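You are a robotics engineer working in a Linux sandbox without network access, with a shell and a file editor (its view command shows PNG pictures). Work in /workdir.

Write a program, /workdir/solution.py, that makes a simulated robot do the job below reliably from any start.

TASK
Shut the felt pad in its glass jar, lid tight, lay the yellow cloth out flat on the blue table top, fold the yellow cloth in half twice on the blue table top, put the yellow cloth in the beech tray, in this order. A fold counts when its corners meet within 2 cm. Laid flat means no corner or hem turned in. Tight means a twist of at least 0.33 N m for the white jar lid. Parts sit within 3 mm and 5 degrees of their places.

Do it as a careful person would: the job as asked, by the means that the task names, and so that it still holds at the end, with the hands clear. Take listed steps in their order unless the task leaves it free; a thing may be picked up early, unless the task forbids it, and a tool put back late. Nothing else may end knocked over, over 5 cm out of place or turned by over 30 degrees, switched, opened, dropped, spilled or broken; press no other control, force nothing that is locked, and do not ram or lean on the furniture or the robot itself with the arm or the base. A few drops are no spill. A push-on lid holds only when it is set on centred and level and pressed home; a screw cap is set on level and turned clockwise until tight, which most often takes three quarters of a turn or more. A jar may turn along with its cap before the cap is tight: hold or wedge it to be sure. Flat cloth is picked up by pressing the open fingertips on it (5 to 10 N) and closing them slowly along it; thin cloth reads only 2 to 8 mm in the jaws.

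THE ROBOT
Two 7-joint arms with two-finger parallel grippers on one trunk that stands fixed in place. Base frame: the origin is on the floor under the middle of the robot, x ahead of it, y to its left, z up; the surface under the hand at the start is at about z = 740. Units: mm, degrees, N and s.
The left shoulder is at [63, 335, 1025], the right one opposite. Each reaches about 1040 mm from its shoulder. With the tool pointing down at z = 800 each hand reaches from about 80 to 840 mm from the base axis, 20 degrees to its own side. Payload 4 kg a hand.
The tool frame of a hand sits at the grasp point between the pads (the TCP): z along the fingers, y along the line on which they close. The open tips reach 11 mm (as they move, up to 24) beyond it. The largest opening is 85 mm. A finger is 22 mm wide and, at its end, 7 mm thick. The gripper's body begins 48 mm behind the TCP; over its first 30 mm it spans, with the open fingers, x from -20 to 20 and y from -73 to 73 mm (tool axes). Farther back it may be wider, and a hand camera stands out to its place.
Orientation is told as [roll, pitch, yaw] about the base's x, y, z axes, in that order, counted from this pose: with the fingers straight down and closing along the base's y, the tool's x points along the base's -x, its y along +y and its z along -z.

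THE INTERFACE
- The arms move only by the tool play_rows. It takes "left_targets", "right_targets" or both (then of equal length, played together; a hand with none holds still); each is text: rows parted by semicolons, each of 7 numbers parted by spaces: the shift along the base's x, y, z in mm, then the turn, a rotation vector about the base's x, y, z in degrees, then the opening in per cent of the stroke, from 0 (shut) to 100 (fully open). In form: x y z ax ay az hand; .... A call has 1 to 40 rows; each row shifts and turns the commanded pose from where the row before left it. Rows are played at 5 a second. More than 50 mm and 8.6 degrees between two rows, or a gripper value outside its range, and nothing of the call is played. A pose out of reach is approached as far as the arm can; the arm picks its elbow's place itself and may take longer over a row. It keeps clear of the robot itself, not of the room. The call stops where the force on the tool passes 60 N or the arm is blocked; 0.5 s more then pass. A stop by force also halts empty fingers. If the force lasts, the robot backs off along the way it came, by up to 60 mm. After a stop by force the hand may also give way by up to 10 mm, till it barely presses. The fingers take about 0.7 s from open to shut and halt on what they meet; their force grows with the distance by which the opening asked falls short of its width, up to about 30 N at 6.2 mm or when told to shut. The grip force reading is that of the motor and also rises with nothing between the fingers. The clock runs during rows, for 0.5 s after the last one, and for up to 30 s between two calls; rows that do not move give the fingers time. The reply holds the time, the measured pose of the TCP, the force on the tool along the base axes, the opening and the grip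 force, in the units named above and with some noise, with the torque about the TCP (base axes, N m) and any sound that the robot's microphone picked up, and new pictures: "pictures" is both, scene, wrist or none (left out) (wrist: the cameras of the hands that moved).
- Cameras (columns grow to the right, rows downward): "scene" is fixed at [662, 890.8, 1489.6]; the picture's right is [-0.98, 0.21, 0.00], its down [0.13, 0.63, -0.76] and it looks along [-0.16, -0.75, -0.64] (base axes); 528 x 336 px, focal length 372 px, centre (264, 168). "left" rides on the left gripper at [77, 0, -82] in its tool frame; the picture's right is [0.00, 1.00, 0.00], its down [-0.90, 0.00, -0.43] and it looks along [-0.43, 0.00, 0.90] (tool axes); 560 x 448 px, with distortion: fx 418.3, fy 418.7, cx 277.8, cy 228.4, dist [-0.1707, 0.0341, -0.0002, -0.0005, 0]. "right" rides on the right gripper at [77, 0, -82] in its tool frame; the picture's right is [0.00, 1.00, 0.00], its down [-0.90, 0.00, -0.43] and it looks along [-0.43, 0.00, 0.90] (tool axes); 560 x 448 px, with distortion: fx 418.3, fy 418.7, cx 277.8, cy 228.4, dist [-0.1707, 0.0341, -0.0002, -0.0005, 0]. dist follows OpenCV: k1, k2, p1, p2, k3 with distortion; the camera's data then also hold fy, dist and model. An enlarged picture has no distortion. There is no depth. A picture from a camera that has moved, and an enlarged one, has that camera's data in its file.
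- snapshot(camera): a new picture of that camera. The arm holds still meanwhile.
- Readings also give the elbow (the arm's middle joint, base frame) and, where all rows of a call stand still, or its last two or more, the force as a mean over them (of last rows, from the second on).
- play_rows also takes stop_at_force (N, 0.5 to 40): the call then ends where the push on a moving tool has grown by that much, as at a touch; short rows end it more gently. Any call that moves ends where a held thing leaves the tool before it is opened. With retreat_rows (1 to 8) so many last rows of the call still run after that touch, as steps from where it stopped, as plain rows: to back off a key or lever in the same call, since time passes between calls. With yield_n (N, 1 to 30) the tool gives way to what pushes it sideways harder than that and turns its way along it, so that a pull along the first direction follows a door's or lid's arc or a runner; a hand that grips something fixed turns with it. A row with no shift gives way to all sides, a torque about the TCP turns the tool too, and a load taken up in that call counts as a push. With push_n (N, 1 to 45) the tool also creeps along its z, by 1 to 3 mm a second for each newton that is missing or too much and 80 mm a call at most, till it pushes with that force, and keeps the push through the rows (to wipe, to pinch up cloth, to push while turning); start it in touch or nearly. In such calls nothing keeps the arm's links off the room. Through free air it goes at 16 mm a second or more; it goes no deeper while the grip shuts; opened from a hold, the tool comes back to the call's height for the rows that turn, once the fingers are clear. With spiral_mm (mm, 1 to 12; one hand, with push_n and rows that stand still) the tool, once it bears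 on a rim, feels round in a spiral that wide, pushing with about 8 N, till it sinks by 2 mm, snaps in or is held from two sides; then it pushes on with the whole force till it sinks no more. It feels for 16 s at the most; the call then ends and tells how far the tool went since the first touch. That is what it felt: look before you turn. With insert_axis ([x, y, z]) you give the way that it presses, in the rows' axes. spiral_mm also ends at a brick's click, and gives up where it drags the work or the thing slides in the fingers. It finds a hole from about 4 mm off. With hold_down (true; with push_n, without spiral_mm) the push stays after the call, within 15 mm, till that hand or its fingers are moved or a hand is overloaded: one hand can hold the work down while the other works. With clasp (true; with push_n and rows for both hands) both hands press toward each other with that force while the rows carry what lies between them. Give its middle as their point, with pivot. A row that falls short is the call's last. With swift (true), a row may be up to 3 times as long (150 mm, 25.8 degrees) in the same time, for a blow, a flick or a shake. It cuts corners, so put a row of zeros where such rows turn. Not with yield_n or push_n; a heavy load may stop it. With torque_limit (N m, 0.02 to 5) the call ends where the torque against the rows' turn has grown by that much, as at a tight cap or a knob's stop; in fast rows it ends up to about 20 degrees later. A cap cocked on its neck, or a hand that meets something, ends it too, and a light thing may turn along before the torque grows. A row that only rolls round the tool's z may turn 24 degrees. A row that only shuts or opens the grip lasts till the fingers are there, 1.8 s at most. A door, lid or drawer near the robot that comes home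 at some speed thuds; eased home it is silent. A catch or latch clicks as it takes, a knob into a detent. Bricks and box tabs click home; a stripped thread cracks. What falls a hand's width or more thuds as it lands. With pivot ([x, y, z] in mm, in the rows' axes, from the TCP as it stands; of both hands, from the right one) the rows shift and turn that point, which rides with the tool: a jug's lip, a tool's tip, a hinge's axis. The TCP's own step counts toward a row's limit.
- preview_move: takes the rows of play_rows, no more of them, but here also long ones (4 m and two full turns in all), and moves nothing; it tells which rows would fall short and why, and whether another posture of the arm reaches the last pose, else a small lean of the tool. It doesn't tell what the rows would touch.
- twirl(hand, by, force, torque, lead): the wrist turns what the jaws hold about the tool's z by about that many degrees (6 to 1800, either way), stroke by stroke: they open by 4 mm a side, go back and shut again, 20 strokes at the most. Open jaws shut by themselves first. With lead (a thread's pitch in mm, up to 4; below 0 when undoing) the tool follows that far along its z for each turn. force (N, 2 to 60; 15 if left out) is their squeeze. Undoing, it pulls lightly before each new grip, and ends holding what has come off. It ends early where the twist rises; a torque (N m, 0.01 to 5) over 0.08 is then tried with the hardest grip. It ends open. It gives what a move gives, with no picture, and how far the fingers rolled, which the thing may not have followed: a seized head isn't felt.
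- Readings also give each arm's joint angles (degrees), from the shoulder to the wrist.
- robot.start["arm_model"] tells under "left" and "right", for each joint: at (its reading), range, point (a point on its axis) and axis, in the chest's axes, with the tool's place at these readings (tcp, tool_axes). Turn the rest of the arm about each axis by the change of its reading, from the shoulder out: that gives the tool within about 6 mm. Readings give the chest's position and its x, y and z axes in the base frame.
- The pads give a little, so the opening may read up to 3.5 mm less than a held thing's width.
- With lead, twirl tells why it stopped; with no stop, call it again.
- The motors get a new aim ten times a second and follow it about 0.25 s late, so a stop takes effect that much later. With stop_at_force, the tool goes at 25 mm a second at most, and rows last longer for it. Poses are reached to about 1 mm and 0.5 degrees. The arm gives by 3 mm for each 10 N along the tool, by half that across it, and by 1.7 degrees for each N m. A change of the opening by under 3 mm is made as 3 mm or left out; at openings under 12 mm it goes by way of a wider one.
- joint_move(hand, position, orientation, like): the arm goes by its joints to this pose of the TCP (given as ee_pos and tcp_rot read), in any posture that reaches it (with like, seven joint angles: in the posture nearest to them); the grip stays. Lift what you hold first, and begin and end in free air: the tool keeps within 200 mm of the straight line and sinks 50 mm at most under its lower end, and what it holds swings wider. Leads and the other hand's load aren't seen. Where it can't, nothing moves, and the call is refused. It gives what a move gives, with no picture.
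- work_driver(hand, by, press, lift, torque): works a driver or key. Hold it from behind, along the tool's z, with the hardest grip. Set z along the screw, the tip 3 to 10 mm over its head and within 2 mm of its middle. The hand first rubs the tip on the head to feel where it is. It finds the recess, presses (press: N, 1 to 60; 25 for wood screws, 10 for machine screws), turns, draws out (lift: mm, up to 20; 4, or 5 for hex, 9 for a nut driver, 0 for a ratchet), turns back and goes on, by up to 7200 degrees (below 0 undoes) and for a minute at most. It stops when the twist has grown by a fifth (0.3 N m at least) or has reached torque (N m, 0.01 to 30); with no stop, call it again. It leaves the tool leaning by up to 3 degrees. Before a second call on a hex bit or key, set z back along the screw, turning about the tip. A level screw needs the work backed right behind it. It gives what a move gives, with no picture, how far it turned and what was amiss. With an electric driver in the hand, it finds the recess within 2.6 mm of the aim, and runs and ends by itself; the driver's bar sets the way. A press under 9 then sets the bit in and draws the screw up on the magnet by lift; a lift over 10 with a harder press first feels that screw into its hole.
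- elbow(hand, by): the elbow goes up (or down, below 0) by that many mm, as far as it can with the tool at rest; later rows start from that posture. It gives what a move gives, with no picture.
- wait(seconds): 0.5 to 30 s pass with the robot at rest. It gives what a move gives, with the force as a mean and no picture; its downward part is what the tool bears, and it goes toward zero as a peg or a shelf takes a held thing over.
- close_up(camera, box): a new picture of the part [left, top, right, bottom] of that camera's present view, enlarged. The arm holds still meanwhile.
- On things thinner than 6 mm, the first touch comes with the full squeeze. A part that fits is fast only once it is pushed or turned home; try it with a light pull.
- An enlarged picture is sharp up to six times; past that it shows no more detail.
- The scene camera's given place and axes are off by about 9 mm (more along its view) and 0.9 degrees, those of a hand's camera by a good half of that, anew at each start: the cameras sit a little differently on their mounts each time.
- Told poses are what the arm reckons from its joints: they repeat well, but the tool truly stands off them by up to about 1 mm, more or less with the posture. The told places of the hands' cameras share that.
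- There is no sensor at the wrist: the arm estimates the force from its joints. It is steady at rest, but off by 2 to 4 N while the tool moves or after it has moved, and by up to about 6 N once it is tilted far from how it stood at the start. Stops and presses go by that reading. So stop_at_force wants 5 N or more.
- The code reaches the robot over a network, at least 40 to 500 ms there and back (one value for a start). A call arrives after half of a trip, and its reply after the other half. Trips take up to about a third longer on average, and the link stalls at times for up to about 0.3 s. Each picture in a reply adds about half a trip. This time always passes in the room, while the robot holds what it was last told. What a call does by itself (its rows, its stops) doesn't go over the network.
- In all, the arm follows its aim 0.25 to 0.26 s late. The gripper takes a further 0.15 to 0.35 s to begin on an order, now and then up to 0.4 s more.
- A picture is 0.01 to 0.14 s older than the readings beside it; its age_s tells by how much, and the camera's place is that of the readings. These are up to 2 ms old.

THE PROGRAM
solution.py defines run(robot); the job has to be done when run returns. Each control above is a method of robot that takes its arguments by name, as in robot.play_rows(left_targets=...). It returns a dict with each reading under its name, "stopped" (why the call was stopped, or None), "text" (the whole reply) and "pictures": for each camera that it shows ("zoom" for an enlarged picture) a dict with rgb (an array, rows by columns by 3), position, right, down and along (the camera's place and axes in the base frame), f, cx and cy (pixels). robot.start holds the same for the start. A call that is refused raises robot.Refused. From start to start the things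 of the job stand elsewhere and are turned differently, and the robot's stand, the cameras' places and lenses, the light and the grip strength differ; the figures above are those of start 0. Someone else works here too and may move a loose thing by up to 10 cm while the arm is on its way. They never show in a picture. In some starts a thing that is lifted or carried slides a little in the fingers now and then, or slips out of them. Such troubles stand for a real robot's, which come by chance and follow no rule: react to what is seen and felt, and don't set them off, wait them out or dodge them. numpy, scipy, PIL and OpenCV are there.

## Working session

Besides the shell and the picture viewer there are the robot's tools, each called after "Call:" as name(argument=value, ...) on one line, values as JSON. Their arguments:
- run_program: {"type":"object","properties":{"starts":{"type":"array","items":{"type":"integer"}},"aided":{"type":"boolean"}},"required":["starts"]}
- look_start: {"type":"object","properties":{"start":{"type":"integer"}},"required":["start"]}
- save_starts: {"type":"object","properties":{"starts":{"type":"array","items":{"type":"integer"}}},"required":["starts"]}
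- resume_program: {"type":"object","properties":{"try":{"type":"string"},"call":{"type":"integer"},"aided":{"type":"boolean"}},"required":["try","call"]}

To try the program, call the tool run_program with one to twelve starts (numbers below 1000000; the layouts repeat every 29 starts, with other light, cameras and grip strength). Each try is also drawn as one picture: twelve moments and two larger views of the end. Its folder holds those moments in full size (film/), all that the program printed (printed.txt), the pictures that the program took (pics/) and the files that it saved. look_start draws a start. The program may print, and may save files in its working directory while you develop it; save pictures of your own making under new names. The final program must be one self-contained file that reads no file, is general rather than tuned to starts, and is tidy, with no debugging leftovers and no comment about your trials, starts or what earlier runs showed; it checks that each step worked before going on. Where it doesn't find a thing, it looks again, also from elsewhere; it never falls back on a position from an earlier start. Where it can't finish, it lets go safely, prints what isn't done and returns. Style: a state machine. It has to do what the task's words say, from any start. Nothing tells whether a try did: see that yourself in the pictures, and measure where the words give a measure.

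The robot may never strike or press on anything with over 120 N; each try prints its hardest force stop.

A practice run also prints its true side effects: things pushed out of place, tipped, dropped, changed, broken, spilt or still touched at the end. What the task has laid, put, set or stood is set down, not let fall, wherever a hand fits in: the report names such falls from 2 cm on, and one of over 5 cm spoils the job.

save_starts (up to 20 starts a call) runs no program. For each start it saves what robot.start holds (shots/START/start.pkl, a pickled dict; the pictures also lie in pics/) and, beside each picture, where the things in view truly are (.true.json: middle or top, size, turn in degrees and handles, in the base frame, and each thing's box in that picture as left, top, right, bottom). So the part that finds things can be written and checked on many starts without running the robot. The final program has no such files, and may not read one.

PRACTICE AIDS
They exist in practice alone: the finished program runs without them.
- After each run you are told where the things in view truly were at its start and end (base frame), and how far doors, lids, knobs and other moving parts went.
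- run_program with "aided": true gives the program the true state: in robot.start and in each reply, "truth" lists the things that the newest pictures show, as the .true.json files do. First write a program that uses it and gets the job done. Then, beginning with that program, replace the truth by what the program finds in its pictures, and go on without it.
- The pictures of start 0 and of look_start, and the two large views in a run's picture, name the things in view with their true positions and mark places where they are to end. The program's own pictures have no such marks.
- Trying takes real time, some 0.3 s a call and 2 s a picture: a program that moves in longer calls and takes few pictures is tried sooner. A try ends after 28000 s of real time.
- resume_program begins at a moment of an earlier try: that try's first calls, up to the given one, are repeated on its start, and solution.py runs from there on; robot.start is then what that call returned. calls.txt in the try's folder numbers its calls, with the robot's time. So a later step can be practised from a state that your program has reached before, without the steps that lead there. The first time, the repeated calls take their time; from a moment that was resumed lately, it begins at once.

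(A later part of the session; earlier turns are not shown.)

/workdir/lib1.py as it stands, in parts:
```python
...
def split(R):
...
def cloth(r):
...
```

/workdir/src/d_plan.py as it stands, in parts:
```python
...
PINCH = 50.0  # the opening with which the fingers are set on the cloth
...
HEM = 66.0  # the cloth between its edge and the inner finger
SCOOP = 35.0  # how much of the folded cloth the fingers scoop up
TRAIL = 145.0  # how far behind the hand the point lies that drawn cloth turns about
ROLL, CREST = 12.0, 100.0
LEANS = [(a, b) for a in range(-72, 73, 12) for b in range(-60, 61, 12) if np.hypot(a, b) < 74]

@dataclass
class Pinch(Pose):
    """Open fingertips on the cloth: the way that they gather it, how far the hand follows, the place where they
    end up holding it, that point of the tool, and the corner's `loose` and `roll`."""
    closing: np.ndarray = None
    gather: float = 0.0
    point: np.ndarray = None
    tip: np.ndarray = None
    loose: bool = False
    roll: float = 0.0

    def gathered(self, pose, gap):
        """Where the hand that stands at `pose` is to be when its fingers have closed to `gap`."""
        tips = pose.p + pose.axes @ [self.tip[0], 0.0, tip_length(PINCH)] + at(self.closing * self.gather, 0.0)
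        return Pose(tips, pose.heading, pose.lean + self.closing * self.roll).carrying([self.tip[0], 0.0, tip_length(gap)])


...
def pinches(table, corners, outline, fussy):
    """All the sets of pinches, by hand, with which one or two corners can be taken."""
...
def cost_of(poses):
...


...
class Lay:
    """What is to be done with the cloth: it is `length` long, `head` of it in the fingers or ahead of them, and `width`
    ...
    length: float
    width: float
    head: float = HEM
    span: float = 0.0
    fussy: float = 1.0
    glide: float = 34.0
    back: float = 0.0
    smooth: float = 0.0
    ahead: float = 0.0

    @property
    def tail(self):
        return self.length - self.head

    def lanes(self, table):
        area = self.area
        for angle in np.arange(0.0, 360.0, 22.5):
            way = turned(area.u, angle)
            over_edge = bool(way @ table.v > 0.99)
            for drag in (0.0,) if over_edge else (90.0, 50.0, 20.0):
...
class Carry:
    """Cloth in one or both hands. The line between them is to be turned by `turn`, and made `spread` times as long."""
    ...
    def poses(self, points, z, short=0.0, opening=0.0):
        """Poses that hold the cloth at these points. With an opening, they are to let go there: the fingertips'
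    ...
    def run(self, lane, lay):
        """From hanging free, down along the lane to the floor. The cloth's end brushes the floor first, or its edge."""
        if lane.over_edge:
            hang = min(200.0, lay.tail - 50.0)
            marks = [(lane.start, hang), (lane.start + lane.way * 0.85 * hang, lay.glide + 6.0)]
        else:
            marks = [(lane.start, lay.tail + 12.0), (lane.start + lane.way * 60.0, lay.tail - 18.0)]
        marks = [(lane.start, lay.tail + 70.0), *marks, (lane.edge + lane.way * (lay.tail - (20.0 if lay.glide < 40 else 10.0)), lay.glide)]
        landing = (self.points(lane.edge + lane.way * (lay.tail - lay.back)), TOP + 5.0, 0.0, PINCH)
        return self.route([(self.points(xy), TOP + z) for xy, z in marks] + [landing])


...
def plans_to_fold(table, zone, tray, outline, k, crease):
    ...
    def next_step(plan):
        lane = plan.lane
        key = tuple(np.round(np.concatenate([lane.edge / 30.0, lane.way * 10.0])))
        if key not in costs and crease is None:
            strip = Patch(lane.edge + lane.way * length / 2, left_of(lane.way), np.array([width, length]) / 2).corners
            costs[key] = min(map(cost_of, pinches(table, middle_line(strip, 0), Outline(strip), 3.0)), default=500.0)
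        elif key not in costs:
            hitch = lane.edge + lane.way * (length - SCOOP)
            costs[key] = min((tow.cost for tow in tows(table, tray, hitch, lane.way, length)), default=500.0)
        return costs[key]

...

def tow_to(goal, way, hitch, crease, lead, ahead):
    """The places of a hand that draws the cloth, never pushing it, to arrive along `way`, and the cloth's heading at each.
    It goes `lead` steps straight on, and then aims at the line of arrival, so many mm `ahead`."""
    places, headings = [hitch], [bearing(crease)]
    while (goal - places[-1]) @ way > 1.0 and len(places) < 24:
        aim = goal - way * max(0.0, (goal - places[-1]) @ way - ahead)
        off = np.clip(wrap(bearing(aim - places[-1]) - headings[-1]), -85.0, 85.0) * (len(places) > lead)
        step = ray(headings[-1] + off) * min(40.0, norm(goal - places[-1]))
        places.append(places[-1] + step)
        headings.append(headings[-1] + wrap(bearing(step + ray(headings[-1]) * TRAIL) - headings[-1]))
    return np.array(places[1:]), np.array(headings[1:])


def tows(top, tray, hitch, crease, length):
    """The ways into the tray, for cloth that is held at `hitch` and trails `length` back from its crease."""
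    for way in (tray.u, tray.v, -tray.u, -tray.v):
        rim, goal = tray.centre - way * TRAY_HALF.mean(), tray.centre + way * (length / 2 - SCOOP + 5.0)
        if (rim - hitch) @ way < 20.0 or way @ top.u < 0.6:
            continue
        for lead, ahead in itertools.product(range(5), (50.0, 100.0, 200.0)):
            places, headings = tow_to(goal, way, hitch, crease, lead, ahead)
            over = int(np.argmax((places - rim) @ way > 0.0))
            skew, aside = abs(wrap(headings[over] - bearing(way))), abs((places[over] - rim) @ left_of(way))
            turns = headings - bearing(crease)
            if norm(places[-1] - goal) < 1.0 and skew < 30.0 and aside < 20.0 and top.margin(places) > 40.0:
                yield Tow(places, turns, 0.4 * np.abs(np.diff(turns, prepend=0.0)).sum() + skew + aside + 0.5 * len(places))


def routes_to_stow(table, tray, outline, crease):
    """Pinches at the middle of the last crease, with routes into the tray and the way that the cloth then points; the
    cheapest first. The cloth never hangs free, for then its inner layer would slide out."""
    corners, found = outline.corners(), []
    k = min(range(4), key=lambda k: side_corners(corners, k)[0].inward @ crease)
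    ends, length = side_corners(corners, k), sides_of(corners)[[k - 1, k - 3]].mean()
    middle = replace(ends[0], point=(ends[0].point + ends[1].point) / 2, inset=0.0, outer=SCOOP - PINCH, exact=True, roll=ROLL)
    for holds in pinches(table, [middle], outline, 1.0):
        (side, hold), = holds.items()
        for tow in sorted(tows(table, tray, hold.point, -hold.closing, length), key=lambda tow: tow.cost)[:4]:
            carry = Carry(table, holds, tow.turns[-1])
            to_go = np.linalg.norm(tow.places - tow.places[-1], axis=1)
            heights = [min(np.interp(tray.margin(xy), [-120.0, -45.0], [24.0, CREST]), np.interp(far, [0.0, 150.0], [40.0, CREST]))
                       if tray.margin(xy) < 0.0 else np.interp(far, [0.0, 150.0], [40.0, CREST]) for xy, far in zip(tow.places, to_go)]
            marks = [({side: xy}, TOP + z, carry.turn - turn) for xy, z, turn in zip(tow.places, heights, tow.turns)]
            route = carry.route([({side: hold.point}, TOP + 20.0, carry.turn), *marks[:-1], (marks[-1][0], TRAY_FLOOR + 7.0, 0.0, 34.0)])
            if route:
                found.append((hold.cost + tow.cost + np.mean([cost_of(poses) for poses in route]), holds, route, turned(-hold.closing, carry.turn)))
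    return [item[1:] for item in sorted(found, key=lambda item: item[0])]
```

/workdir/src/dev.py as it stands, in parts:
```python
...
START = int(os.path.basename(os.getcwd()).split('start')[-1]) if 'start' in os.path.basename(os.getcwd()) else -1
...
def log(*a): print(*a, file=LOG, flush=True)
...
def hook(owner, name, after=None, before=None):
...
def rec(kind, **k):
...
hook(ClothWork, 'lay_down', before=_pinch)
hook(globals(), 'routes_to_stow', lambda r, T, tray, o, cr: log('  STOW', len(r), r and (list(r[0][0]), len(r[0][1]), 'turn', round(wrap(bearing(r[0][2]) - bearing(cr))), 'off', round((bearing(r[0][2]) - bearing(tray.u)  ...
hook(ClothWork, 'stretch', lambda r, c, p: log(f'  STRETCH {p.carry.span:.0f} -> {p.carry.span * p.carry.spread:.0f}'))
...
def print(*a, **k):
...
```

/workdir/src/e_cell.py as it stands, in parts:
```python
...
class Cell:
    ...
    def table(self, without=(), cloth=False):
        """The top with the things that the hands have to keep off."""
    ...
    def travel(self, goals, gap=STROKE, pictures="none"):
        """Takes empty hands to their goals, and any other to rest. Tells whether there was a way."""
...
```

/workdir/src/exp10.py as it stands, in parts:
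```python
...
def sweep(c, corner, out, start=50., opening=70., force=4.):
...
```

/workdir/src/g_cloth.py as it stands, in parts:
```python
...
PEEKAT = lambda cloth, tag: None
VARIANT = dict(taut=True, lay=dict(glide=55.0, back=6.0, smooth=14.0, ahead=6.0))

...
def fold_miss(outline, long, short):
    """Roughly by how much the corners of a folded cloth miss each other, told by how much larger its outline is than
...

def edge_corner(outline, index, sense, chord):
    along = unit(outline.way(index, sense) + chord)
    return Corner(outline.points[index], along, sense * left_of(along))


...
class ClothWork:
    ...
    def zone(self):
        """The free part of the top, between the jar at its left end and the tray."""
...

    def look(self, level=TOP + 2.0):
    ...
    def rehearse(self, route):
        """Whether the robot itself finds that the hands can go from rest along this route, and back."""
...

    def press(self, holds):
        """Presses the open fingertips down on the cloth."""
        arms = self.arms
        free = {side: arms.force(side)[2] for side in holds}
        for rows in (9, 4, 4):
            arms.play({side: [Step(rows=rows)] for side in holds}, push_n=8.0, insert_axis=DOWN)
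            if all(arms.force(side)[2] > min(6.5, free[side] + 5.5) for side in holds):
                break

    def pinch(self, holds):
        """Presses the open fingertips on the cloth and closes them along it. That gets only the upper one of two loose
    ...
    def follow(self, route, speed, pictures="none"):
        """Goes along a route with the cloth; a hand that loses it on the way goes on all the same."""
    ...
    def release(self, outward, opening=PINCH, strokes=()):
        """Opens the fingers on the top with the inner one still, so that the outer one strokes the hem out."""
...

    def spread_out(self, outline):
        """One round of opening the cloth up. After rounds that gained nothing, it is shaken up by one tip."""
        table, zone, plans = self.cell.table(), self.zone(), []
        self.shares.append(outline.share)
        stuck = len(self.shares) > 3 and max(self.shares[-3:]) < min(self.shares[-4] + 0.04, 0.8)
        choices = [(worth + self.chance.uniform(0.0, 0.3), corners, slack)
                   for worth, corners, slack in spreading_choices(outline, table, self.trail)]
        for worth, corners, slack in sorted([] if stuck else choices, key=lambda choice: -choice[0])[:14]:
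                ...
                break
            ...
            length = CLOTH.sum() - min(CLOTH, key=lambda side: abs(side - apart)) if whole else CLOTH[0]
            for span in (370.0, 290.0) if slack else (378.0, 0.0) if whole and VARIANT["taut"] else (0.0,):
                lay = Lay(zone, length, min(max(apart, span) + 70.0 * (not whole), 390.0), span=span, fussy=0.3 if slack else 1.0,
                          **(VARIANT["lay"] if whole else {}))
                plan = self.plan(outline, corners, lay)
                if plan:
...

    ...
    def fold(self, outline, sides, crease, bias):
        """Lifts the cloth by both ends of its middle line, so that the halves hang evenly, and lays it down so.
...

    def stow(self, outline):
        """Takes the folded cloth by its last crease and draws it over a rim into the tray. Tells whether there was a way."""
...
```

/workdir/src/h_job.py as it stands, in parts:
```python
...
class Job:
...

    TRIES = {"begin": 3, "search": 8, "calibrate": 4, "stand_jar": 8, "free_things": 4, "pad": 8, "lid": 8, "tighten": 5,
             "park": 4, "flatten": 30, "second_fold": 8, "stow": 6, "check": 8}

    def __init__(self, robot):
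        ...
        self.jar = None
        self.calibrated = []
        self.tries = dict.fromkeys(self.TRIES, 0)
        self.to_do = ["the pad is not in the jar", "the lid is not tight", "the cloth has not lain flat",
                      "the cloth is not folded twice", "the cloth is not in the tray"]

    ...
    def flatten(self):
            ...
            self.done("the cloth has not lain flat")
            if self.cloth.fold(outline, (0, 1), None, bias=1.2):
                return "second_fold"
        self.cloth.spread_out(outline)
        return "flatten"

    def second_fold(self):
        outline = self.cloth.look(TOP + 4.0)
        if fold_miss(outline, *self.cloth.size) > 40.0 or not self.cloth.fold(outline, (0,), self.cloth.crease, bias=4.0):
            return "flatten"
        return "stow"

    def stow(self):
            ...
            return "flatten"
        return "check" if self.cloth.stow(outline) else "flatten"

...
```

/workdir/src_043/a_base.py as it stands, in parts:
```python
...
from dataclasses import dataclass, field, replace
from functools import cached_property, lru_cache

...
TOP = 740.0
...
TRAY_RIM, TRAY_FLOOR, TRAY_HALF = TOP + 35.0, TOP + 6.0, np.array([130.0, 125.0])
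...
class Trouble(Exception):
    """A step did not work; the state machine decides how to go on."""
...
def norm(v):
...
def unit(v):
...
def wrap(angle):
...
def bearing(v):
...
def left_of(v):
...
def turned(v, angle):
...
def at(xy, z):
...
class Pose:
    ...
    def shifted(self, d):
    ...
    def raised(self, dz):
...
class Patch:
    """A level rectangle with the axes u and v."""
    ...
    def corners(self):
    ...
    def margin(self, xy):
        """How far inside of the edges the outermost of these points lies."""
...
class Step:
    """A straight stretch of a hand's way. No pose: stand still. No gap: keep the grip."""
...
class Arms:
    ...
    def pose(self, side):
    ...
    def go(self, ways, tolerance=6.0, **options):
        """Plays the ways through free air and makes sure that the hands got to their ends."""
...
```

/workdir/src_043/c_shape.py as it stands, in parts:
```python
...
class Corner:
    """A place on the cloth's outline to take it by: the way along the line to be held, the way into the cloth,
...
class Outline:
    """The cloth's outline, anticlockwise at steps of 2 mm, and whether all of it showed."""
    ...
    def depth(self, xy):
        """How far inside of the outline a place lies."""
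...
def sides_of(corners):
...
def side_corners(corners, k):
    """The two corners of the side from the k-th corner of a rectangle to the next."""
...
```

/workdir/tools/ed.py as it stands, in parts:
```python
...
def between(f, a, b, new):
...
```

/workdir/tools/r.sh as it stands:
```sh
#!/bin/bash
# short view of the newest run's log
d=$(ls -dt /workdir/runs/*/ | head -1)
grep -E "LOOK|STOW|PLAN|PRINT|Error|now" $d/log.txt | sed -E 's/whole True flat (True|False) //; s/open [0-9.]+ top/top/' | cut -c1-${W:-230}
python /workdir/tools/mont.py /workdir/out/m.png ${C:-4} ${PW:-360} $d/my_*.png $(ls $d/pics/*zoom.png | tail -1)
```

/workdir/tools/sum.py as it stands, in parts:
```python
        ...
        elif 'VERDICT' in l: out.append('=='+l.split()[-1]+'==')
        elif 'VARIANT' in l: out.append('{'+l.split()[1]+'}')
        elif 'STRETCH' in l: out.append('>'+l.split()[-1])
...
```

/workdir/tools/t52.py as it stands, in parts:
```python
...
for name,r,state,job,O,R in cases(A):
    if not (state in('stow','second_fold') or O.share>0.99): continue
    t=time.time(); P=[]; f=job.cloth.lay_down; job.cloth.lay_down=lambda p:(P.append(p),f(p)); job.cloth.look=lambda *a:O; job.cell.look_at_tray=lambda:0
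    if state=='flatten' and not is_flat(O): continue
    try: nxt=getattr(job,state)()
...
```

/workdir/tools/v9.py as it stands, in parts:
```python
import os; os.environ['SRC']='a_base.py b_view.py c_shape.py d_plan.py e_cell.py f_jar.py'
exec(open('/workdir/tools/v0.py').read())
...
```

```bash
cd /workdir; sed -i 's#; /now/s/q \\\[.\*\\\]\\\] //##' tools/r.sh; cat tools/r.sh | sed -n 4p; tools/r.sh
```

```text
grep -E "LOOK|STOW|PLAN|PRINT|Error|now" $d/log.txt | sed -E 's/whole True flat (True|False) //; s/open [0-9.]+ top/top/' | cut -c1-${W:-230}
  LOOK share 1.006 sides [375. 354. 372. 359.] miss None TRUE top 751.0 q [[536, -665, 741], [317, -412, 741], [555, -148, 741], [775, -400, 751]] sides [334, 355, 334, 356] diag 517,458
   now set top 752.0 q [[536, -665, 741], [317, -412, 741], [555, -148, 741], [775, -401, 752]] sides [334, 355, 335, 356] diag 517,458
   now swept top 758.0 q [[538, -665, 741], [317, -412, 741], [555, -148, 741], [792, -400, 758]] sides [335, 355, 346, 367] diag 517,475
   now up top 757.0 q [[538, -665, 741], [317, -412, 741], [555, -148, 741], [791, -400, 757]] sides [335, 355, 345, 366] diag 517,474
   now set top 757.0 q [[538, -665, 741], [317, -412, 740], [555, -148, 741], [791, -400, 757]] sides [335, 355, 345, 366] diag 517,474
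   now rub-35.0 top 763.0 q [[538, -665, 741], [351, -413, 740], [555, -148, 741], [791, -400, 757]] sides [313, 334, 345, 366] diag 517,440
   now rub35.0 top 757.0 q [[538, -665, 741], [319, -413, 740], [555, -148, 741], [791, -400, 757]] sides [333, 354, 345, 366] diag 517,472
   now up top 757.0 q [[538, -665, 741], [321, -414, 741], [555, -148, 741], [791, -400, 757]] sides [331, 354, 345, 366] diag 517,470
  LOOK share 1.007 sides [375. 355. 371. 355.] miss None TRUE top 757.0 q [[538, -665, 741], [321, -414, 741], [555, -148, 741], [791, -400, 757]] sides [331, 354, 345, 366] diag 517,470
```

View /workdir/out/m.png

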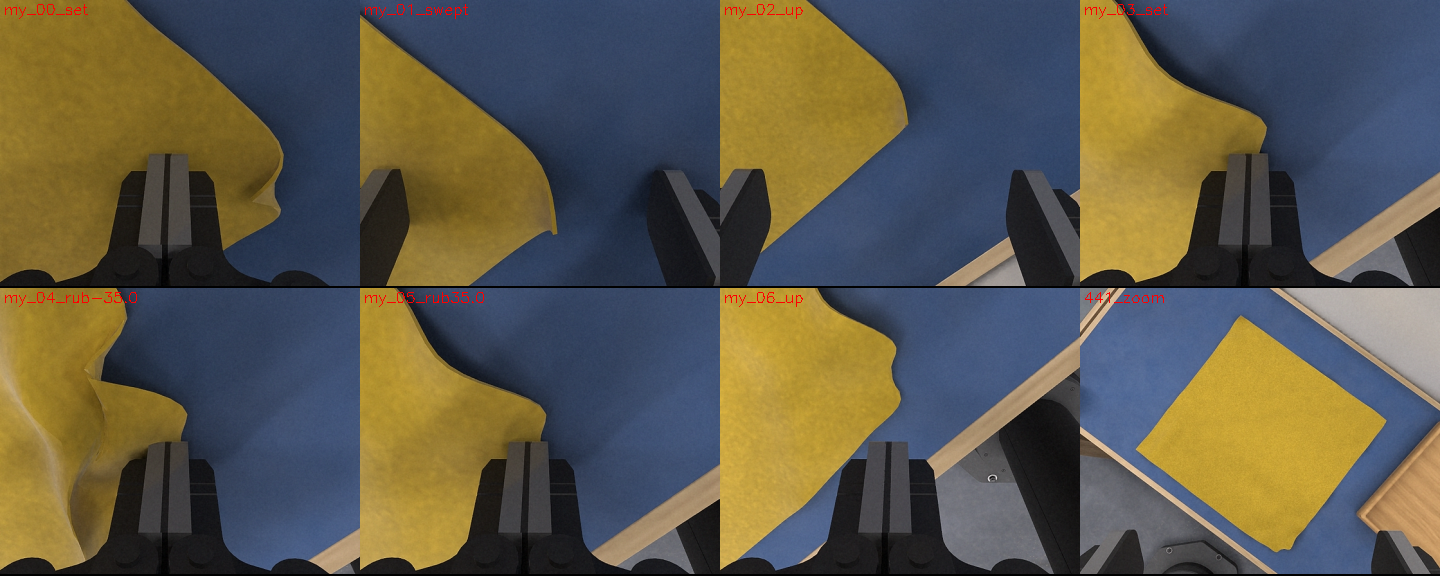

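```bash
cd /workdir && python tools/sum.py 021 025 028 | grep -oE "^[0-9]+ [0-9]+|\[FOLD 1[0-9]+ [^]]*\][^)]*\)" | tr '\n' ' ' | sed -E 's/ (0[0-9]{2} [0-9]+)/\n\1/g' | grep FOLD; python - <<'E'
import pickle,numpy as np,glob
for d in ('59','61','64','66','70'):
    R=pickle.load(open(f'/workdir/runs/043_start{d}/rec.pkl','rb'))
    for a,b in zip(R,R[1:]):
        if a['kind']=='plan' and a['fold'] and b['size'][0]<200:
            w=a['way']; l=np.array([-w[1],w[0]]); q=np.array(b['truth']['yellow cloth']['own_corners'],float); q=q[np.argsort(q[:,2])]
            P=b['points']; s=(P@w).min(); side=np.sign((q[:,:2].mean(0)-P.mean(0))@l); t=(P@l*side).max()
            print(d,round(a['turn']),[(int(p[:2]@w-s),int(t-p[:2]@l*side),int(p[2]-740)) for p in q])
E
```

```text
028 1 [FOLD 166 t90 w90] <stow 515> 0.33(est 61 true max 189)
021 2 [FOLD 149 t86 w90] <stow 592> 0.30(est 95 true max 241)
028 2 [FOLD 164 t90 w90] <stow 587> 0.26(est 15 true max 69)
028 3 [FOLD 165 t90 w90] <stow 490> 0.29(est 46 true max 194) [FOLD 154 t-90 w90] <stow 978> 0.30(est 38 true max 168)
021 5 [FOLD 150 t-89 w90] <stow 553> 0.23(est 19 true max 58)
021 6 [FOLD 169 t-89 w90] <stow 625> 0.23(est 17 true max 34)
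028 6 [FOLD 163 t-90 w90] <stow 558> 0.30(est 34 true max 150) [FOLD 154 t-90 w90] <stow 906> 0.30(est 35 true max 196)
028 9 [FOLD 155 t90 w90] <stow 529> 0.26(est 5 true max 16)
028 11 [FOLD 153 t-87 w90] <stow 763> 0.25(est 3 true max 15)
021 12 [FOLD 142 t87 w90] <stow 508> 0.23(est 11 true max 51)
028 12 [FOLD 165 t91 w90] <stow 495> 0.26(est 3 true max 15)
028 14 [FOLD 155 t90 w90] <stow 910> 0.26(est 5 true max 58)
028 17 [FOLD 155 t90 w90] <stow 772> 0.30(est 33 true max 120)
025 18 [FOLD 155 t91 w90] <stow 593> 0.26(est 7 true max 13)
028 22 [FOLD 175 t3 w0] <stow 700> 0.31(est 47 true max 177)
025 24 [FOLD 166 t-2 w-180] <stow 500> !stow: a hand fell short of its aim! 0.26(est 5 true max 16)
021 25 [FOLD 140 t-89 w90] <stow 614> 0.28(est 35 true max 104) 
59 -1 [(13, 0, 1), (-1, 6, 1), (-1, 7, 2), (0, 4, 5)]
59 -1 [(13, -2, 1), (4, 3, 4), (1, 2, 6), (3, 1, 7)]
61 -90 [(1, 12, 1), (2, 6, 2), (3, 3, 4), (87, 6, 13)]
61 -91 [(5, 8, 1), (91, 36, 1), (5, 2, 3), (6, 0, 4)]
64 0 [(29, 3, 1), (2, 15, 1), (8, 1, 6), (1, 13, 8)]
66 90 [(0, 16, 1), (-2, 9, 2), (76, 32, 13), (15, 5, 15)]
70 0 [(19, 7, 1), (32, -1, 1), (16, 2, 2), (25, 0, 8)]
```

```bash
cd /workdir && cat > tools/t57.py <<'E'
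# fold results: per-corner truth in the lay's frame, and the outline's sides
import sys,glob,pickle,os,collections
A=sys.argv[1:]
sys.argv=['x']; exec(open('/workdir/tools/fake.py').read().split("if __name__")[0])
def frame(b,w):
    O=Outline(b['points']); C=O.corners(); k=min(range(4),key=lambda k:side_corners(C,k)[0].inward@w)  # crease side from C[k] to C[k+1]
    w=-side_corners(C,k)[0].inward; S=sides_of(C)
    return O,C,k,w,S
for which in (1,2,3):
  for d in sorted(sum([glob.glob(f'/workdir/runs/{a}*') for a in A],[])):
    if not os.path.exists(d+'/rec.pkl'): continue
    R=pickle.load(open(d+'/rec.pkl','rb'))
    for i,(a,b) in enumerate(zip(R,R[1:])):
        if a['kind']!='plan' or not a['fold'] or b['kind']!='look' or not b.get('size'): continue
        first=b['size'][0]>250; w=a['way']
        if which==1 and first:
            O,C,k,w,S=frame(b,w); l=left_of(w); q=np.array(b['truth']['yellow cloth']['own_corners'],float); out=''
            for c,s in ((C[k-1],S[k-1]),(C[k-2],S[k-3])):
                p=q[np.argsort(np.linalg.norm(q[:,:2]-c,axis=1))[:2]]; p=p[np.argsort(p[:,2],kind='stable')]; sg=np.sign((O.middle-c)@l)
                out+=f" | side-nom {s-b['size'][1]:5.1f} "+' '.join(f"({(x[:2]-c)@w:3.0f},{sg*(x[:2]-c)@l:3.0f},{x[2]-740:2.0f})" for x in p)
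            print('F1',d[-11:],f"t{a['turn']:4.0f} long {S[k]-b['size'][0]:4.0f} {S[k-2]-b['size'][0]:4.0f}",out)
        if which>1 and not first:
            if which==3:
                if i+2>=len(R) or R[i+2]['kind']!='look' or Patch(*R[i+2]['tray'],TRAY_HALF).margin(Outline(R[i+2]['points']).middle)<0: continue
                b=R[i+2]; T=Patch(*b['top']); t=b['tray'][1]; w=max((t,-t,left_of(t),-left_of(t)),key=lambda x:x@T.u)
            O,C,k,w,S=frame(b,w); l=left_of(w); q=np.array(b['truth']['yellow cloth']['own_corners'],float); q=q[np.argsort(q[:,2],kind='stable')]
            c,near,far=min(((C[k-1],S[k-1],S[k-3]),(C[k-2],S[k-3],S[k-1])),key=lambda x:norm(x[0]-q[:,:2].mean(0))); sg=np.sign((O.middle-c)@l)
            print('F2' if which==2 else 'TR',d[-11:],f"t{a['turn']:4.0f} max {cdist(q,q).max():3.0f} open side {near-b['size'][1]:5.1f} crease side {far-b['size'][1]:5.1f} widths {S[k]-b['size'][0]:4.0f} {S[k-2]-b['size'][0]:4.0f}",' '.join(f"({(x[:2]-c)@w:3.0f},{sg*(x[:2]-c)@l:3.0f},{x[2]-740:2.0f})" for x in q))
E
python tools/t57.py 028 043
```

```text
F1 /028_start1 t  -0 long    4    2  | side-nom   2.0 (  1, -1, 1) ( 10, -3, 1) | side-nom   0.6 (  7,  6, 1) (  0, -1, 3)
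F1 028_start11 t -89 long    2    3  | side-nom   2.1 (  5,  4, 1) ( 17, -2, 1) | side-nom  -1.2 ( 10,  1, 1) ( -0,  3, 4)
F1 028_start12 t  -0 long    5    2  | side-nom   0.1 (  3, -0, 1) ( -1,  1, 3) | side-nom   1.3 (  3, -1, 2) ( -2, -1, 5)
F1 028_start14 t  -2 long    1   -0  | side-nom   4.5 (  7,  0, 1) (  1, -1, 3) | side-nom   3.7 (  4,  2, 1) (  1,  0, 3)
F1 028_start17 t  -0 long   -0    3  | side-nom   1.8 (  5,  6, 1) (  2, -1, 4) | side-nom   3.4 (  1,  4, 1) (  5, -3, 1)
F1 /028_start2 t   0 long   -2   -1  | side-nom  -0.1 (  4,  0, 1) ( -2, -2, 3) | side-nom   0.6 (  5, -1, 1) (  0,  0, 2)
F1 028_start22 t -90 long    6    0  | side-nom  13.3 ( 37, -5, 1) ( -0,  2, 9) | side-nom   9.7 (  2,  2, 1) ( 29, -1, 1)
F1 /028_start3 t  -0 long    2    7  | side-nom   0.9 (  3, -1, 1) (  0,  2, 3) | side-nom   0.6 (  3,  4, 1) (  2, -1, 3)
F1 /028_start3 t  -0 long    3    5  | side-nom  -0.8 (  3, -1, 1) (  1,  3, 2) | side-nom   0.1 (  5,  6, 1) ( -1,  1, 2)
F1 /028_start6 t  -0 long    3    6  | side-nom  -3.1 (  2,  8, 1) (  0, -1, 2) | side-nom  -2.0 (  2,  0, 3) (  1,  6,11)
F1 /028_start6 t  -1 long    4    4  | side-nom  -0.1 (  2, -2, 1) (  0,  9,10) | side-nom  -0.4 (  1,  6, 4) ( -0,  0, 5)
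F1 /028_start9 t  -0 long   -2   -0  | side-nom   2.5 (  1,  1, 1) ( -0,  4,10) | side-nom   0.9 (  4, -4, 1) (  2, -2, 2)
F1 043_start59 t  -0 long    3    1  | side-nom   3.8 (  4,  2, 1) ( -2,  1, 3) | side-nom   0.2 (  0, -1, 1) ( -1, -2, 3)
F1 043_start59 t   0 long    2   -3  | side-nom   1.9 (  5,  3, 1) ( -3,  2, 5) | side-nom  -2.1 ( -1, -1, 1) ( -3,  0, 2)
F1 043_start61 t   1 long    2    1  | side-nom   3.1 (  6,  1, 1) ( -0, -0, 3) | side-nom  -1.0 (  3, -1, 1) ( -0, -1, 3)
F1 043_start61 t   1 long    3   -2  | side-nom   1.4 (  3, -1, 1) ( -0, -0, 2) | side-nom   3.0 (  4, -2, 1) (  2,  2,12)
F1 043_start64 t  -0 long   -2   -1  | side-nom   0.0 (  3, -4, 2) (  3,  0,15) | side-nom   0.4 (  7,  2, 4) (  2,  2, 6)
F1 043_start66 t   0 long    4    6  | side-nom  -0.0 (  0, -1, 1) (  1, 11, 1) | side-nom   2.5 ( 11, -2, 1) (  2,  9,14)
F1 043_start70 t   2 long    7    6  | side-nom   1.3 (  4,  6, 1) (  0, -2, 2) | side-nom   1.7 (  5,  0, 1) ( -1, 10, 4)
F2 /028_start1 t  90 max 189 open side  -4.5 crease side  65.8 widths    2   18 (  0, -1, 1) ( -0, 18, 1) (-74,172, 3) (-73,157, 4)
F2 028_start11 t -87 max  15 open side   0.6 crease side  -2.8 widths    3    2 ( 14, 11, 1) (  4,  6, 3) (  1,  6, 5) (  5,  1, 6)
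F2 028_start12 t  91 max  15 open side   0.8 crease side   1.6 widths    0    0 (  1,  6, 1) ( 13, -2, 1) ( -1,  3, 5) ( -0, -2, 8)
F2 028_start14 t  90 max  58 open side   2.7 crease side   1.4 widths    3    3 (  2,  9, 1) ( 57, 12, 1) (  6,  1, 3) ( -1,  9, 3)
F2 028_start17 t  90 max 120 open side  -1.1 crease side   6.6 widths   -0   33 (  6, -2, 1) (-50,104, 1) (  1, 11, 1) (-46, 76,11)
F2 /028_start2 t  90 max  69 open side   7.6 crease side   2.0 widths    1    9 ( 67, 23, 1) (  6, 13, 1) ( 12, -3, 2) ( -1, 13, 2)
F2 028_start22 t   3 max 177 open side -10.8 crease side   4.5 widths    9   47 ( -1,  8, 1) ( 31, -6, 1) (-29,160, 3) (-26,153,16)
F2 /028_start3 t  90 max 194 open side  -8.6 crease side  54.7 widths   -3   -7 ( -2, -1, 1) ( 90, 37, 1) (-56, 90, 1) (-68,149, 5)
F2 /028_start3 t -90 max 168 open side  -3.8 crease side   3.3 widths   -0   38 ( -2,  6, 1) (-57,128, 1) (-63,114, 2) ( 45, -5, 3)
F2 /028_start6 t -90 max 150 open side  12.4 crease side   1.6 widths   -2   34 ( -3,  1, 1) ( 56, 21, 1) ( 99,112, 1) (-48,113, 1)
F2 /028_start6 t -90 max 196 open side  -3.4 crease side  10.3 widths   -0   35 (-65,106, 1) (-59,131, 1) ( 80, -7, 3) (  1,  1, 8)
F2 /028_start9 t  90 max  16 open side   2.3 crease side   0.4 widths    0    2 ( 13, -1, 1) (  1,  7, 3) ( -2,  4, 4) ( -1,  6, 6)
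F2 043_start59 t  -1 max  17 open side   3.6 crease side  -0.1 widths    1    3 ( 14, -3, 1) ( -1,  4, 1) ( -1,  5, 2) (  1,  2, 5)
F2 043_start59 t  -1 max  14 open side   2.5 crease side   0.7 widths    2    3 ( 12, -3, 1) (  3,  3, 4) ( -0,  2, 6) (  2,  1, 7)
F2 043_start61 t -90 max  87 open side  -5.6 crease side  -2.9 widths   -3    0 ( -1,  8, 1) ( -0,  2, 2) (  1, -1, 4) ( 85,  2,13)
F2 043_start61 t -91 max  93 open side  -0.4 crease side  -0.8 widths   -4   -2 ( -0,  8, 1) ( 87, 34, 1) ( -0,  2, 3) (  1, -1, 4)
F2 043_start64 t   0 max  31 open side   5.9 crease side   2.0 widths   -3    3 (  2, 15, 1) ( 29,  2, 1) (  8,  1, 6) (  1, 13, 8)
F2 043_start66 t  90 max  83 open side   3.6 crease side -17.9 widths   -4   -2 ( -0, 14, 1) ( -2,  7, 2) ( 77, 28,13) ( 16,  2,15)
F2 043_start70 t   0 max  17 open side   2.6 crease side   0.4 widths   -1    2 ( 17, -2, 1) (  5,  9, 1) (  1,  4, 2) ( 10,  1, 8)
TR 043_start59 t  -1 max   9 open side   5.8 crease side   2.6 widths    1    4 (  6,  1, 7) ( -1,  4, 8) ( -0,  4,10) (  6,  1,12)
TR 043_start59 t  -1 max   8 open side   4.3 crease side   1.8 widths    0    2 (  5, -0, 7) (  1,  3,10) (  9,  1,12) (  1,  3,12)
TR 043_start61 t -90 max  86 open side  -0.6 crease side   0.1 widths   -2  -10 ( -1,  5, 7) (  1,  2, 9) ( -1, 17,10) ( 83, -1,18)
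TR 043_start61 t -91 max  10 open side   2.2 crease side   2.5 widths    1    6 (  7,  9, 7) ( -0,  8, 8) (  0,  4,10) (  0,  2,12)
TR 043_start64 t   0 max  18 open side  11.7 crease side   2.6 widths   -2    6 ( 17,  6, 7) (  1, 12, 8) ( 11,  0,14) (  3, 11,16)
TR 043_start66 t  90 max  69 open side  10.4 crease side   0.8 widths   -6   -2 (  5, -1, 7) (  9,  3, 7) ( 69, 20,22) ( 21,  1,32)
TR 043_start70 t   0 max  11 open side   3.3 crease side   3.1 widths   -0    7 ( 10, -0, 7) (  3,  8, 7) (  2,  5, 8) (  3,  8,11)
```

```bash
cd /workdir && cat > /tmp/e1.py <<'E'
import sys
sys.path.insert(0,'/workdir/tools'); from ed import *
sub('d_plan.py','''    ahead: float = 0.0

''','''    ahead: float = 0.0
    short: float = 20.0

''')
sub('d_plan.py','(lay.tail - (20.0 if lay.glide < 40 else 10.0))','(lay.tail - lay.short)')
sub('d_plan.py','ROLL, CREST = 12.0, 100.0','ROLL, CREST, TUG = 12.0, 100.0, 100.0')
sub('d_plan.py','''            hitch = lane.edge + lane.way * (length - SCOOP)
            costs[key] = min((tow.cost for tow in tows(table, tray, hitch, lane.way, length)), default=500.0)
''','''            hitch = lane.edge + lane.way * (length - SCOOP + TUG)
            found = tows(table, tray, hitch, lane.way, length) if zone.margin(hitch + lane.way * (SCOOP + 25.0)) > 0.0 else ()
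            costs[key] = min((tow.cost for tow in found), default=500.0) + 150.0 * lane.over_edge
''')
between('d_plan.py','@dataclass\nclass Tow:','def tow_to','''@dataclass
class Tow:
    """The places of a hand that draws the folded cloth along, its heights, and by how much the cloth has turned at each."""
    places: np.ndarray
    heights: np.ndarray
    turns: np.ndarray
    cost: float = 0.0


def tugs(hitch, crease, _):
    """A short pull straight on."""
    yield Tow(hitch + np.outer([0.5 * TUG, TUG - 10.0, TUG], crease), TOP + np.array([24.0, 24.0, 7.0]), np.zeros(3))


''')
sub('d_plan.py','''            if norm(places[-1] - goal) < 1.0 and skew < 30.0 and aside < 20.0 and top.margin(places) > 40.0:
                yield Tow(places, turns, 0.4 * np.abs(np.diff(turns, prepend=0.0)).sum() + skew + aside + 0.5 * len(places))
''','''            if norm(places[-1] - goal) < 1.0 and skew < 35.0 and aside < 25.0 and top.margin(places) > 40.0:
                rising = np.interp([tray.margin(xy) for xy in places], [-120.0, -45.0], [24.0, CREST])
                heights = TOP + np.minimum(rising, np.interp(np.linalg.norm(places - goal, axis=1), [0.0, 150.0], [40.0, CREST]))
                heights[-1] = TRAY_FLOOR + 7.0
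                yield Tow(places, heights, turns, 0.4 * np.abs(np.diff(turns, prepend=0.0)).sum() + skew + aside + 0.5 * len(places))
''')
between('d_plan.py','def routes_to_stow',None,'''def routes_to_tow(table, outline, crease, tows_from):
    """Pinches at the middle of the last crease, with routes along the tows and the way that the cloth then points; the
    cheapest first. The cloth never hangs free, for then its inner layer would slide out."""
    corners, found = outline.corners(), []
    k = min(range(4), key=lambda k: side_corners(corners, k)[0].inward @ crease)
    ends, length = side_corners(corners, k), sides_of(corners)[[k - 1, k - 3]].mean()
    middle = replace(ends[0], point=(ends[0].point + ends[1].point) / 2, inset=0.0, outer=SCOOP - PINCH, exact=True, roll=ROLL)
    for holds in pinches(table, [middle], outline, 1.0):
        (side, hold), = holds.items()
        for tow in sorted(tows_from(hold.point, -hold.closing, length), key=lambda tow: tow.cost)[:4]:
            carry = Carry(table, holds, tow.turns[-1])
            marks = [({side: xy}, z, carry.turn - turn) for xy, z, turn in zip(tow.places, tow.heights, tow.turns)]
            route = carry.route([({side: hold.point}, max(TOP + 20.0, tow.heights[0] - 30.0), carry.turn), *marks[:-1], (*marks[-1], 34.0)])
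            if route:
                found.append((hold.cost + tow.cost + np.mean([cost_of(poses) for poses in route]), holds, route, turned(-hold.closing, carry.turn)))
    return [item[1:] for item in sorted(found, key=lambda item: item[0])]
''')
sub('a_base.py','cached_property, lru_cache','cached_property, lru_cache, partial')
between('g_cloth.py','    def stow(self, outline):',None,'''    def tow(self, outline, tows_from):
        """Takes the folded cloth by its last crease and draws it along. Tells whether there was a way."""
        for holds, route, way in routes_to_tow(self.cell.table(), outline, self.crease, tows_from)[:6]:
            if self.rehearse([holds, *route]):
                self.pinch(holds)
                self.follow(route[:-1], 130.0)
                self.follow(route[-1:], 60.0)
                self.release(dict.fromkeys(holds, way), 34.0)
                self.crease, self.expected = way, next(iter(route[-1].values())).p[:2] - 55.0 * way
                return True
        return False
''')
sub('g_cloth.py','''VARIANT = dict(taut=True, lay=dict(glide=55.0, back=6.0, smooth=14.0, ahead=6.0))''','''VARIANT = dict(outer=30.0, lay=dict(glide=55.0, short=10.0, back=6.0, smooth=14.0, ahead=6.0))''')
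sub('g_cloth.py','''            for span in (370.0, 290.0) if slack else (378.0, 0.0) if whole and VARIANT["taut"] else (0.0,):
                lay = Lay(zone, length, min(max(apart, span) + 70.0 * (not whole), 390.0), span=span, fussy=0.3 if slack else 1.0,
                          **(VARIANT["lay"] if whole else {}))
''','''            if whole and outline.share > 0.7:
                corners = [replace(corner, outer=VARIANT["outer"]) for corner in corners]
            for span in (370.0, 290.0) if slack else (378.0, 0.0) if whole else (0.0,):
                lay = Lay(zone, length, min(max(apart, span) + 70.0 * (not whole), 390.0), HEM + corners[0].outer - 7.0,
                          span=span, fussy=0.3 if slack else 1.0, **(VARIANT["lay"] if whole else {}))
''')
sub('g_cloth.py','''        stuck = len(self.shares) > 3 and max(self.shares[-3:]) < min(self.shares[-4] + 0.04, 0.8)
        choices = [(worth + self.chance.uniform(0.0, 0.3), corners, slack)
''','''        near_misses = sum(share > 0.85 for share in self.shares)
        stuck = near_misses > 8 or len(self.shares) > 3 and max(self.shares[-3:]) < min(self.shares[-4] + 0.04, 0.8)
        whim = 2.5 if near_misses > 3 and outline.share > 0.85 else 0.3
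        choices = [(worth + self.chance.uniform(0.0, whim if worth > 2.6 else 0.3), corners, slack)
''')
sub('g_cloth.py','''    def spread_out(self, outline):''','''    def sweep(self, corners, outline):
        """Opens the fingers on the cloth at each of the corners, so that the outer one strokes a dog-ear out."""
        for corner in corners:
            for holds in sorted(pinches(self.cell.table(), [corner], outline, 1.0), key=cost_of):
                (side, hold), = holds.items()
                shut = hold.gathered(hold, 0.0)
                if self.rehearse([{side: shut}, {side: hold.shifted(at(-10.0 * hold.closing, 0.0))}]):
                    self.set_on({side: shut}, 0.0)
                    self.press(holds)
                    self.release({side: -hold.closing}, 70.0)
                    break

    def spread_out(self, outline):''')
sub('g_cloth.py','''        arms = self.arms
        if not self.cell.travel({side: hold.raised(70.0) for side, hold in holds.items()}, PINCH):
            raise Trouble("the hands can't get to the cloth")
        arms.go({side: [Step(hold.raised(12.0), speed=150.0)] for side, hold in holds.items()}, tolerance=12.0)
''','''        arms = self.arms
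        self.set_on(holds, PINCH)
''')
sub('g_cloth.py','''    def press(self, holds):''','''    def set_on(self, poses, gap):
        """Takes the hands to just above these poses on the cloth."""
        if not self.cell.travel({side: pose.raised(70.0) for side, pose in poses.items()}, gap):
            raise Trouble("the hands can't get to the cloth")
        self.arms.go({side: [Step(pose.raised(12.0), speed=150.0)] for side, pose in poses.items()}, tolerance=12.0)

    def press(self, holds):''')
sub('g_cloth.py','''def edge_corner(''','''def dog_ears(outline):
    """The corners that are turned in, of a cloth that lies almost flat."""
    corners = outline.corners()
    ways = [unit(unit(corners[k - 1] - corners[k]) + unit(corners[k - 3] - corners[k])) for k in range(4)]
    return [Corner(xy, left_of(inward), inward, inset=0.0, exact=True) for xy, inward in zip(corners, ways)
            if outline.share > 0.9 and outline.depth(xy) < -5.5]


def edge_corner(''')
sub('h_job.py','''            if self.cloth.fold(outline, (0, 1), None, bias=1.2):
                return "second_fold"
        self.cloth.spread_out(outline)
        return "flatten"
''','''            if self.cloth.fold(outline, (0, 1), None, bias=3.0):
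                return "second_fold"
        elif dog_ears(outline) and not self.swept:
            self.swept = True
            self.cloth.sweep(dog_ears(outline), outline)
            return "flatten"
        self.swept = False
        self.cloth.spread_out(outline)
        return "flatten"
''')
sub('h_job.py','''bias=4.0):
            return "flatten"
        return "stow"
''','''bias=5.0):
            return "flatten"
        return "tug"

    def tug(self):
        outline = self.cloth.look(TOP + 7.0)
        if fold_miss(outline, *self.cloth.size) > 40.0:
            return "flatten"
        self.cloth.tow(outline, tugs)
        return "stow"
''')
sub('h_job.py','self.cloth.stow(outline) else','self.cloth.tow(outline, partial(tows, self.cell.top, self.cell.tray)) else')
sub('h_job.py','"flatten": 30, "second_fold": 8, ','"flatten": 60, "second_fold": 8, "tug": 8, ')
sub('h_job.py','''        self.calibrated = []
''','''        self.calibrated = []
        self.swept = False
''')
sub('dev.py',"hook(globals(), 'routes_to_stow', lambda r, T, tray, o, cr: log('  STOW', len(r), r and (list(r[0][0]), len(r[0][1]), 'turn', round(wrap(bearing(r[0][2]) - bearing(cr))), 'off', round((bearing(r[0][2]) - bearing(tray.u) + 45) % 90 - 45))))",
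"hook(globals(), 'routes_to_tow', lambda r, T, o, cr, f: log('  STOW', len(r), r and (list(r[0][0]), len(r[0][1]), 'turn', round(wrap(bearing(r[0][2]) - bearing(cr))))))\nhook(ClothWork, 'sweep', before=lambda c, cs, o: (log('  SWEEP', len(cs), [round(o.depth(x.point)) for x in cs]), rec('sweep', at=[x.point for x in cs])))")
s=open('/workdir/tools/sum.py').read()
s=s.replace("        elif 'VARIANT' in l","        elif 'SWEEP' in l: out.append('SW'+l.split()[1])\n        elif 'VARIANT' in l")
open('/workdir/tools/sum.py','w').write(s)
E
python /tmp/e1.py; cat >> src/exp5.py <<'E'
if START % 2: VARIANT.update(name='B', lay=dict(glide=70.0, short=-4.0, back=16.0, smooth=14.0, ahead=16.0))
else: VARIANT.update(name='A')
E
tools/b.sh dev.py exp5.py; sed -i "s/if not (state in('stow','second_fold') or O.share>0.99): continue/if not (state in('stow','second_fold','tug') or O.share>0.99): continue/; s/    if state=='flatten' and not is_flat(O): continue/    if state=='flatten' and not is_flat(O) and not dog_ears(O): continue\n    if state=='stow' and '043' in name: print('tug',job.tug())/" tools/t52.py; python tools/t52.py 043 028_start11 028_start22 028_start9
```

```text
2105 solution.py
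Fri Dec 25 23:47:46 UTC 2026
028_start11 223 flatten 1.00 -> flatten [] 0.0s
028_start11 246 flatten 1.00 -> second_fold ['352/0 c78 t-89 w90 e[-143. -210.] drag44'] 2.0s
028_start11 265 second_fold 0.50 -> tug ['153/0 c80 t3 w0 e[-249. -123.] drag90'] 1.6s
028_start11 287 stow 0.25 -> check [] 0.6s
028_start22 237 flatten 1.00 -> second_fold ['330/0 c136 t-90 w90 e[-175. -208.] drag44'] 2.7s
028_start22 256 second_fold 0.53 -> tug ['175/0 c101 t3 w0 e[-260. -110.] drag90'] 1.1s
028_start9 197 flatten 1.01 -> second_fold ['353/0 c8 t-0 w90 e[-134.  -88.] drag166'] 1.8s
028_start9 216 second_fold 0.50 -> tug ['155/0 c78 t23 w22 e[-179.  -19.] drag90'] 3.0s
028_start9 237 stow 0.26 -> check [] 1.2s
043_start59 128 flatten 1.01 -> flatten [] 0.0s
043_start59 152 flatten 1.00 -> flatten [] 0.0s
043_start59 175 flatten 1.01 -> second_fold ['332/0 c13 t-0 w90 e[-120. -153.] drag105'] 2.2s
043_start59 195 second_fold 0.51 -> tug ['165/0 c67 t-1 w0 e[-233. -121.] drag90'] 3.2s
tug stow
043_start59 219 stow 0.26 -> check [] 1.1s
043_start59 351 flatten 1.01 -> second_fold ['333/0 c13 t0 w90 e[-122. -154.] drag104'] 2.9s
043_start59 371 second_fold 0.51 -> tug ['164/0 c66 t-1 w0 e[-234. -121.] drag90'] 3.3s
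tug stow
043_start59 395 stow 0.26 -> check [] 1.2s
043_start61 169 flatten 1.01 -> second_fold ['332/0 c17 t1 w90 e[ -65. -215.] drag44'] 3.2s
043_start61 189 second_fold 0.51 -> tug ['165/0 c110 t22 w22 e[-217.  -55.] drag90'] 4.2s
tug stow
043_start61 213 stow 0.25 -> check [] 1.4s
043_start61 344 flatten 1.00 -> second_fold ['352/0 c17 t1 w90 e[ -69. -215.] drag44'] 2.7s
043_start61 364 second_fold 0.50 -> tug ['155/0 c112 t-1 w0 e[-212.   -0.] drag90'] 4.9s
tug stow
043_start61 389 stow 0.25 -> check [] 1.4s
043_start62 261 flatten 1.00 -> flatten [] 0.0s
043_start62 339 flatten 1.01 -> flatten [] 0.0s
043_start62 363 flatten 1.01 -> flatten [] 0.0s
043_start64 162 flatten 0.99 -> flatten [] 0.0s
043_start64 186 flatten 1.01 -> second_fold ['355/0 c13 t-0 w90 e[-127. -154.] drag110'] 2.2s
043_start64 206 second_fold 0.51 -> tug ['154/0 c64 t0 w0 e[-242. -132.] drag90'] 3.4s
tug stow
043_start64 230 stow 0.26 -> check [] 1.0s
043_start66 280 flatten 1.00 -> flatten [] 0.0s
043_start66 305 flatten 1.01 -> second_fold ['331/0 c14 t0 w90 e[-171. -150.] drag101'] 1.2s
043_start66 325 second_fold 0.51 -> tug ['166/0 c85 t0 w0 e[-287. -113.] drag50'] 2.2s
tug stow
043_start66 349 stow 0.24 -> check [] 1.1s
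043_start70 231 flatten 1.01 -> flatten [] 0.0s
043_start70 328 flatten 1.00 -> second_fold ['349/0 c17 t2 w90 e[-132. -217.] drag44'] 2.5s
043_start70 348 second_fold 0.51 -> tug ['155/0 c72 t0 w0 e[-181. -128.] drag90'] 2.8s
tug stow
043_start70 372 stow 0.26 -> check [] 0.9s
```

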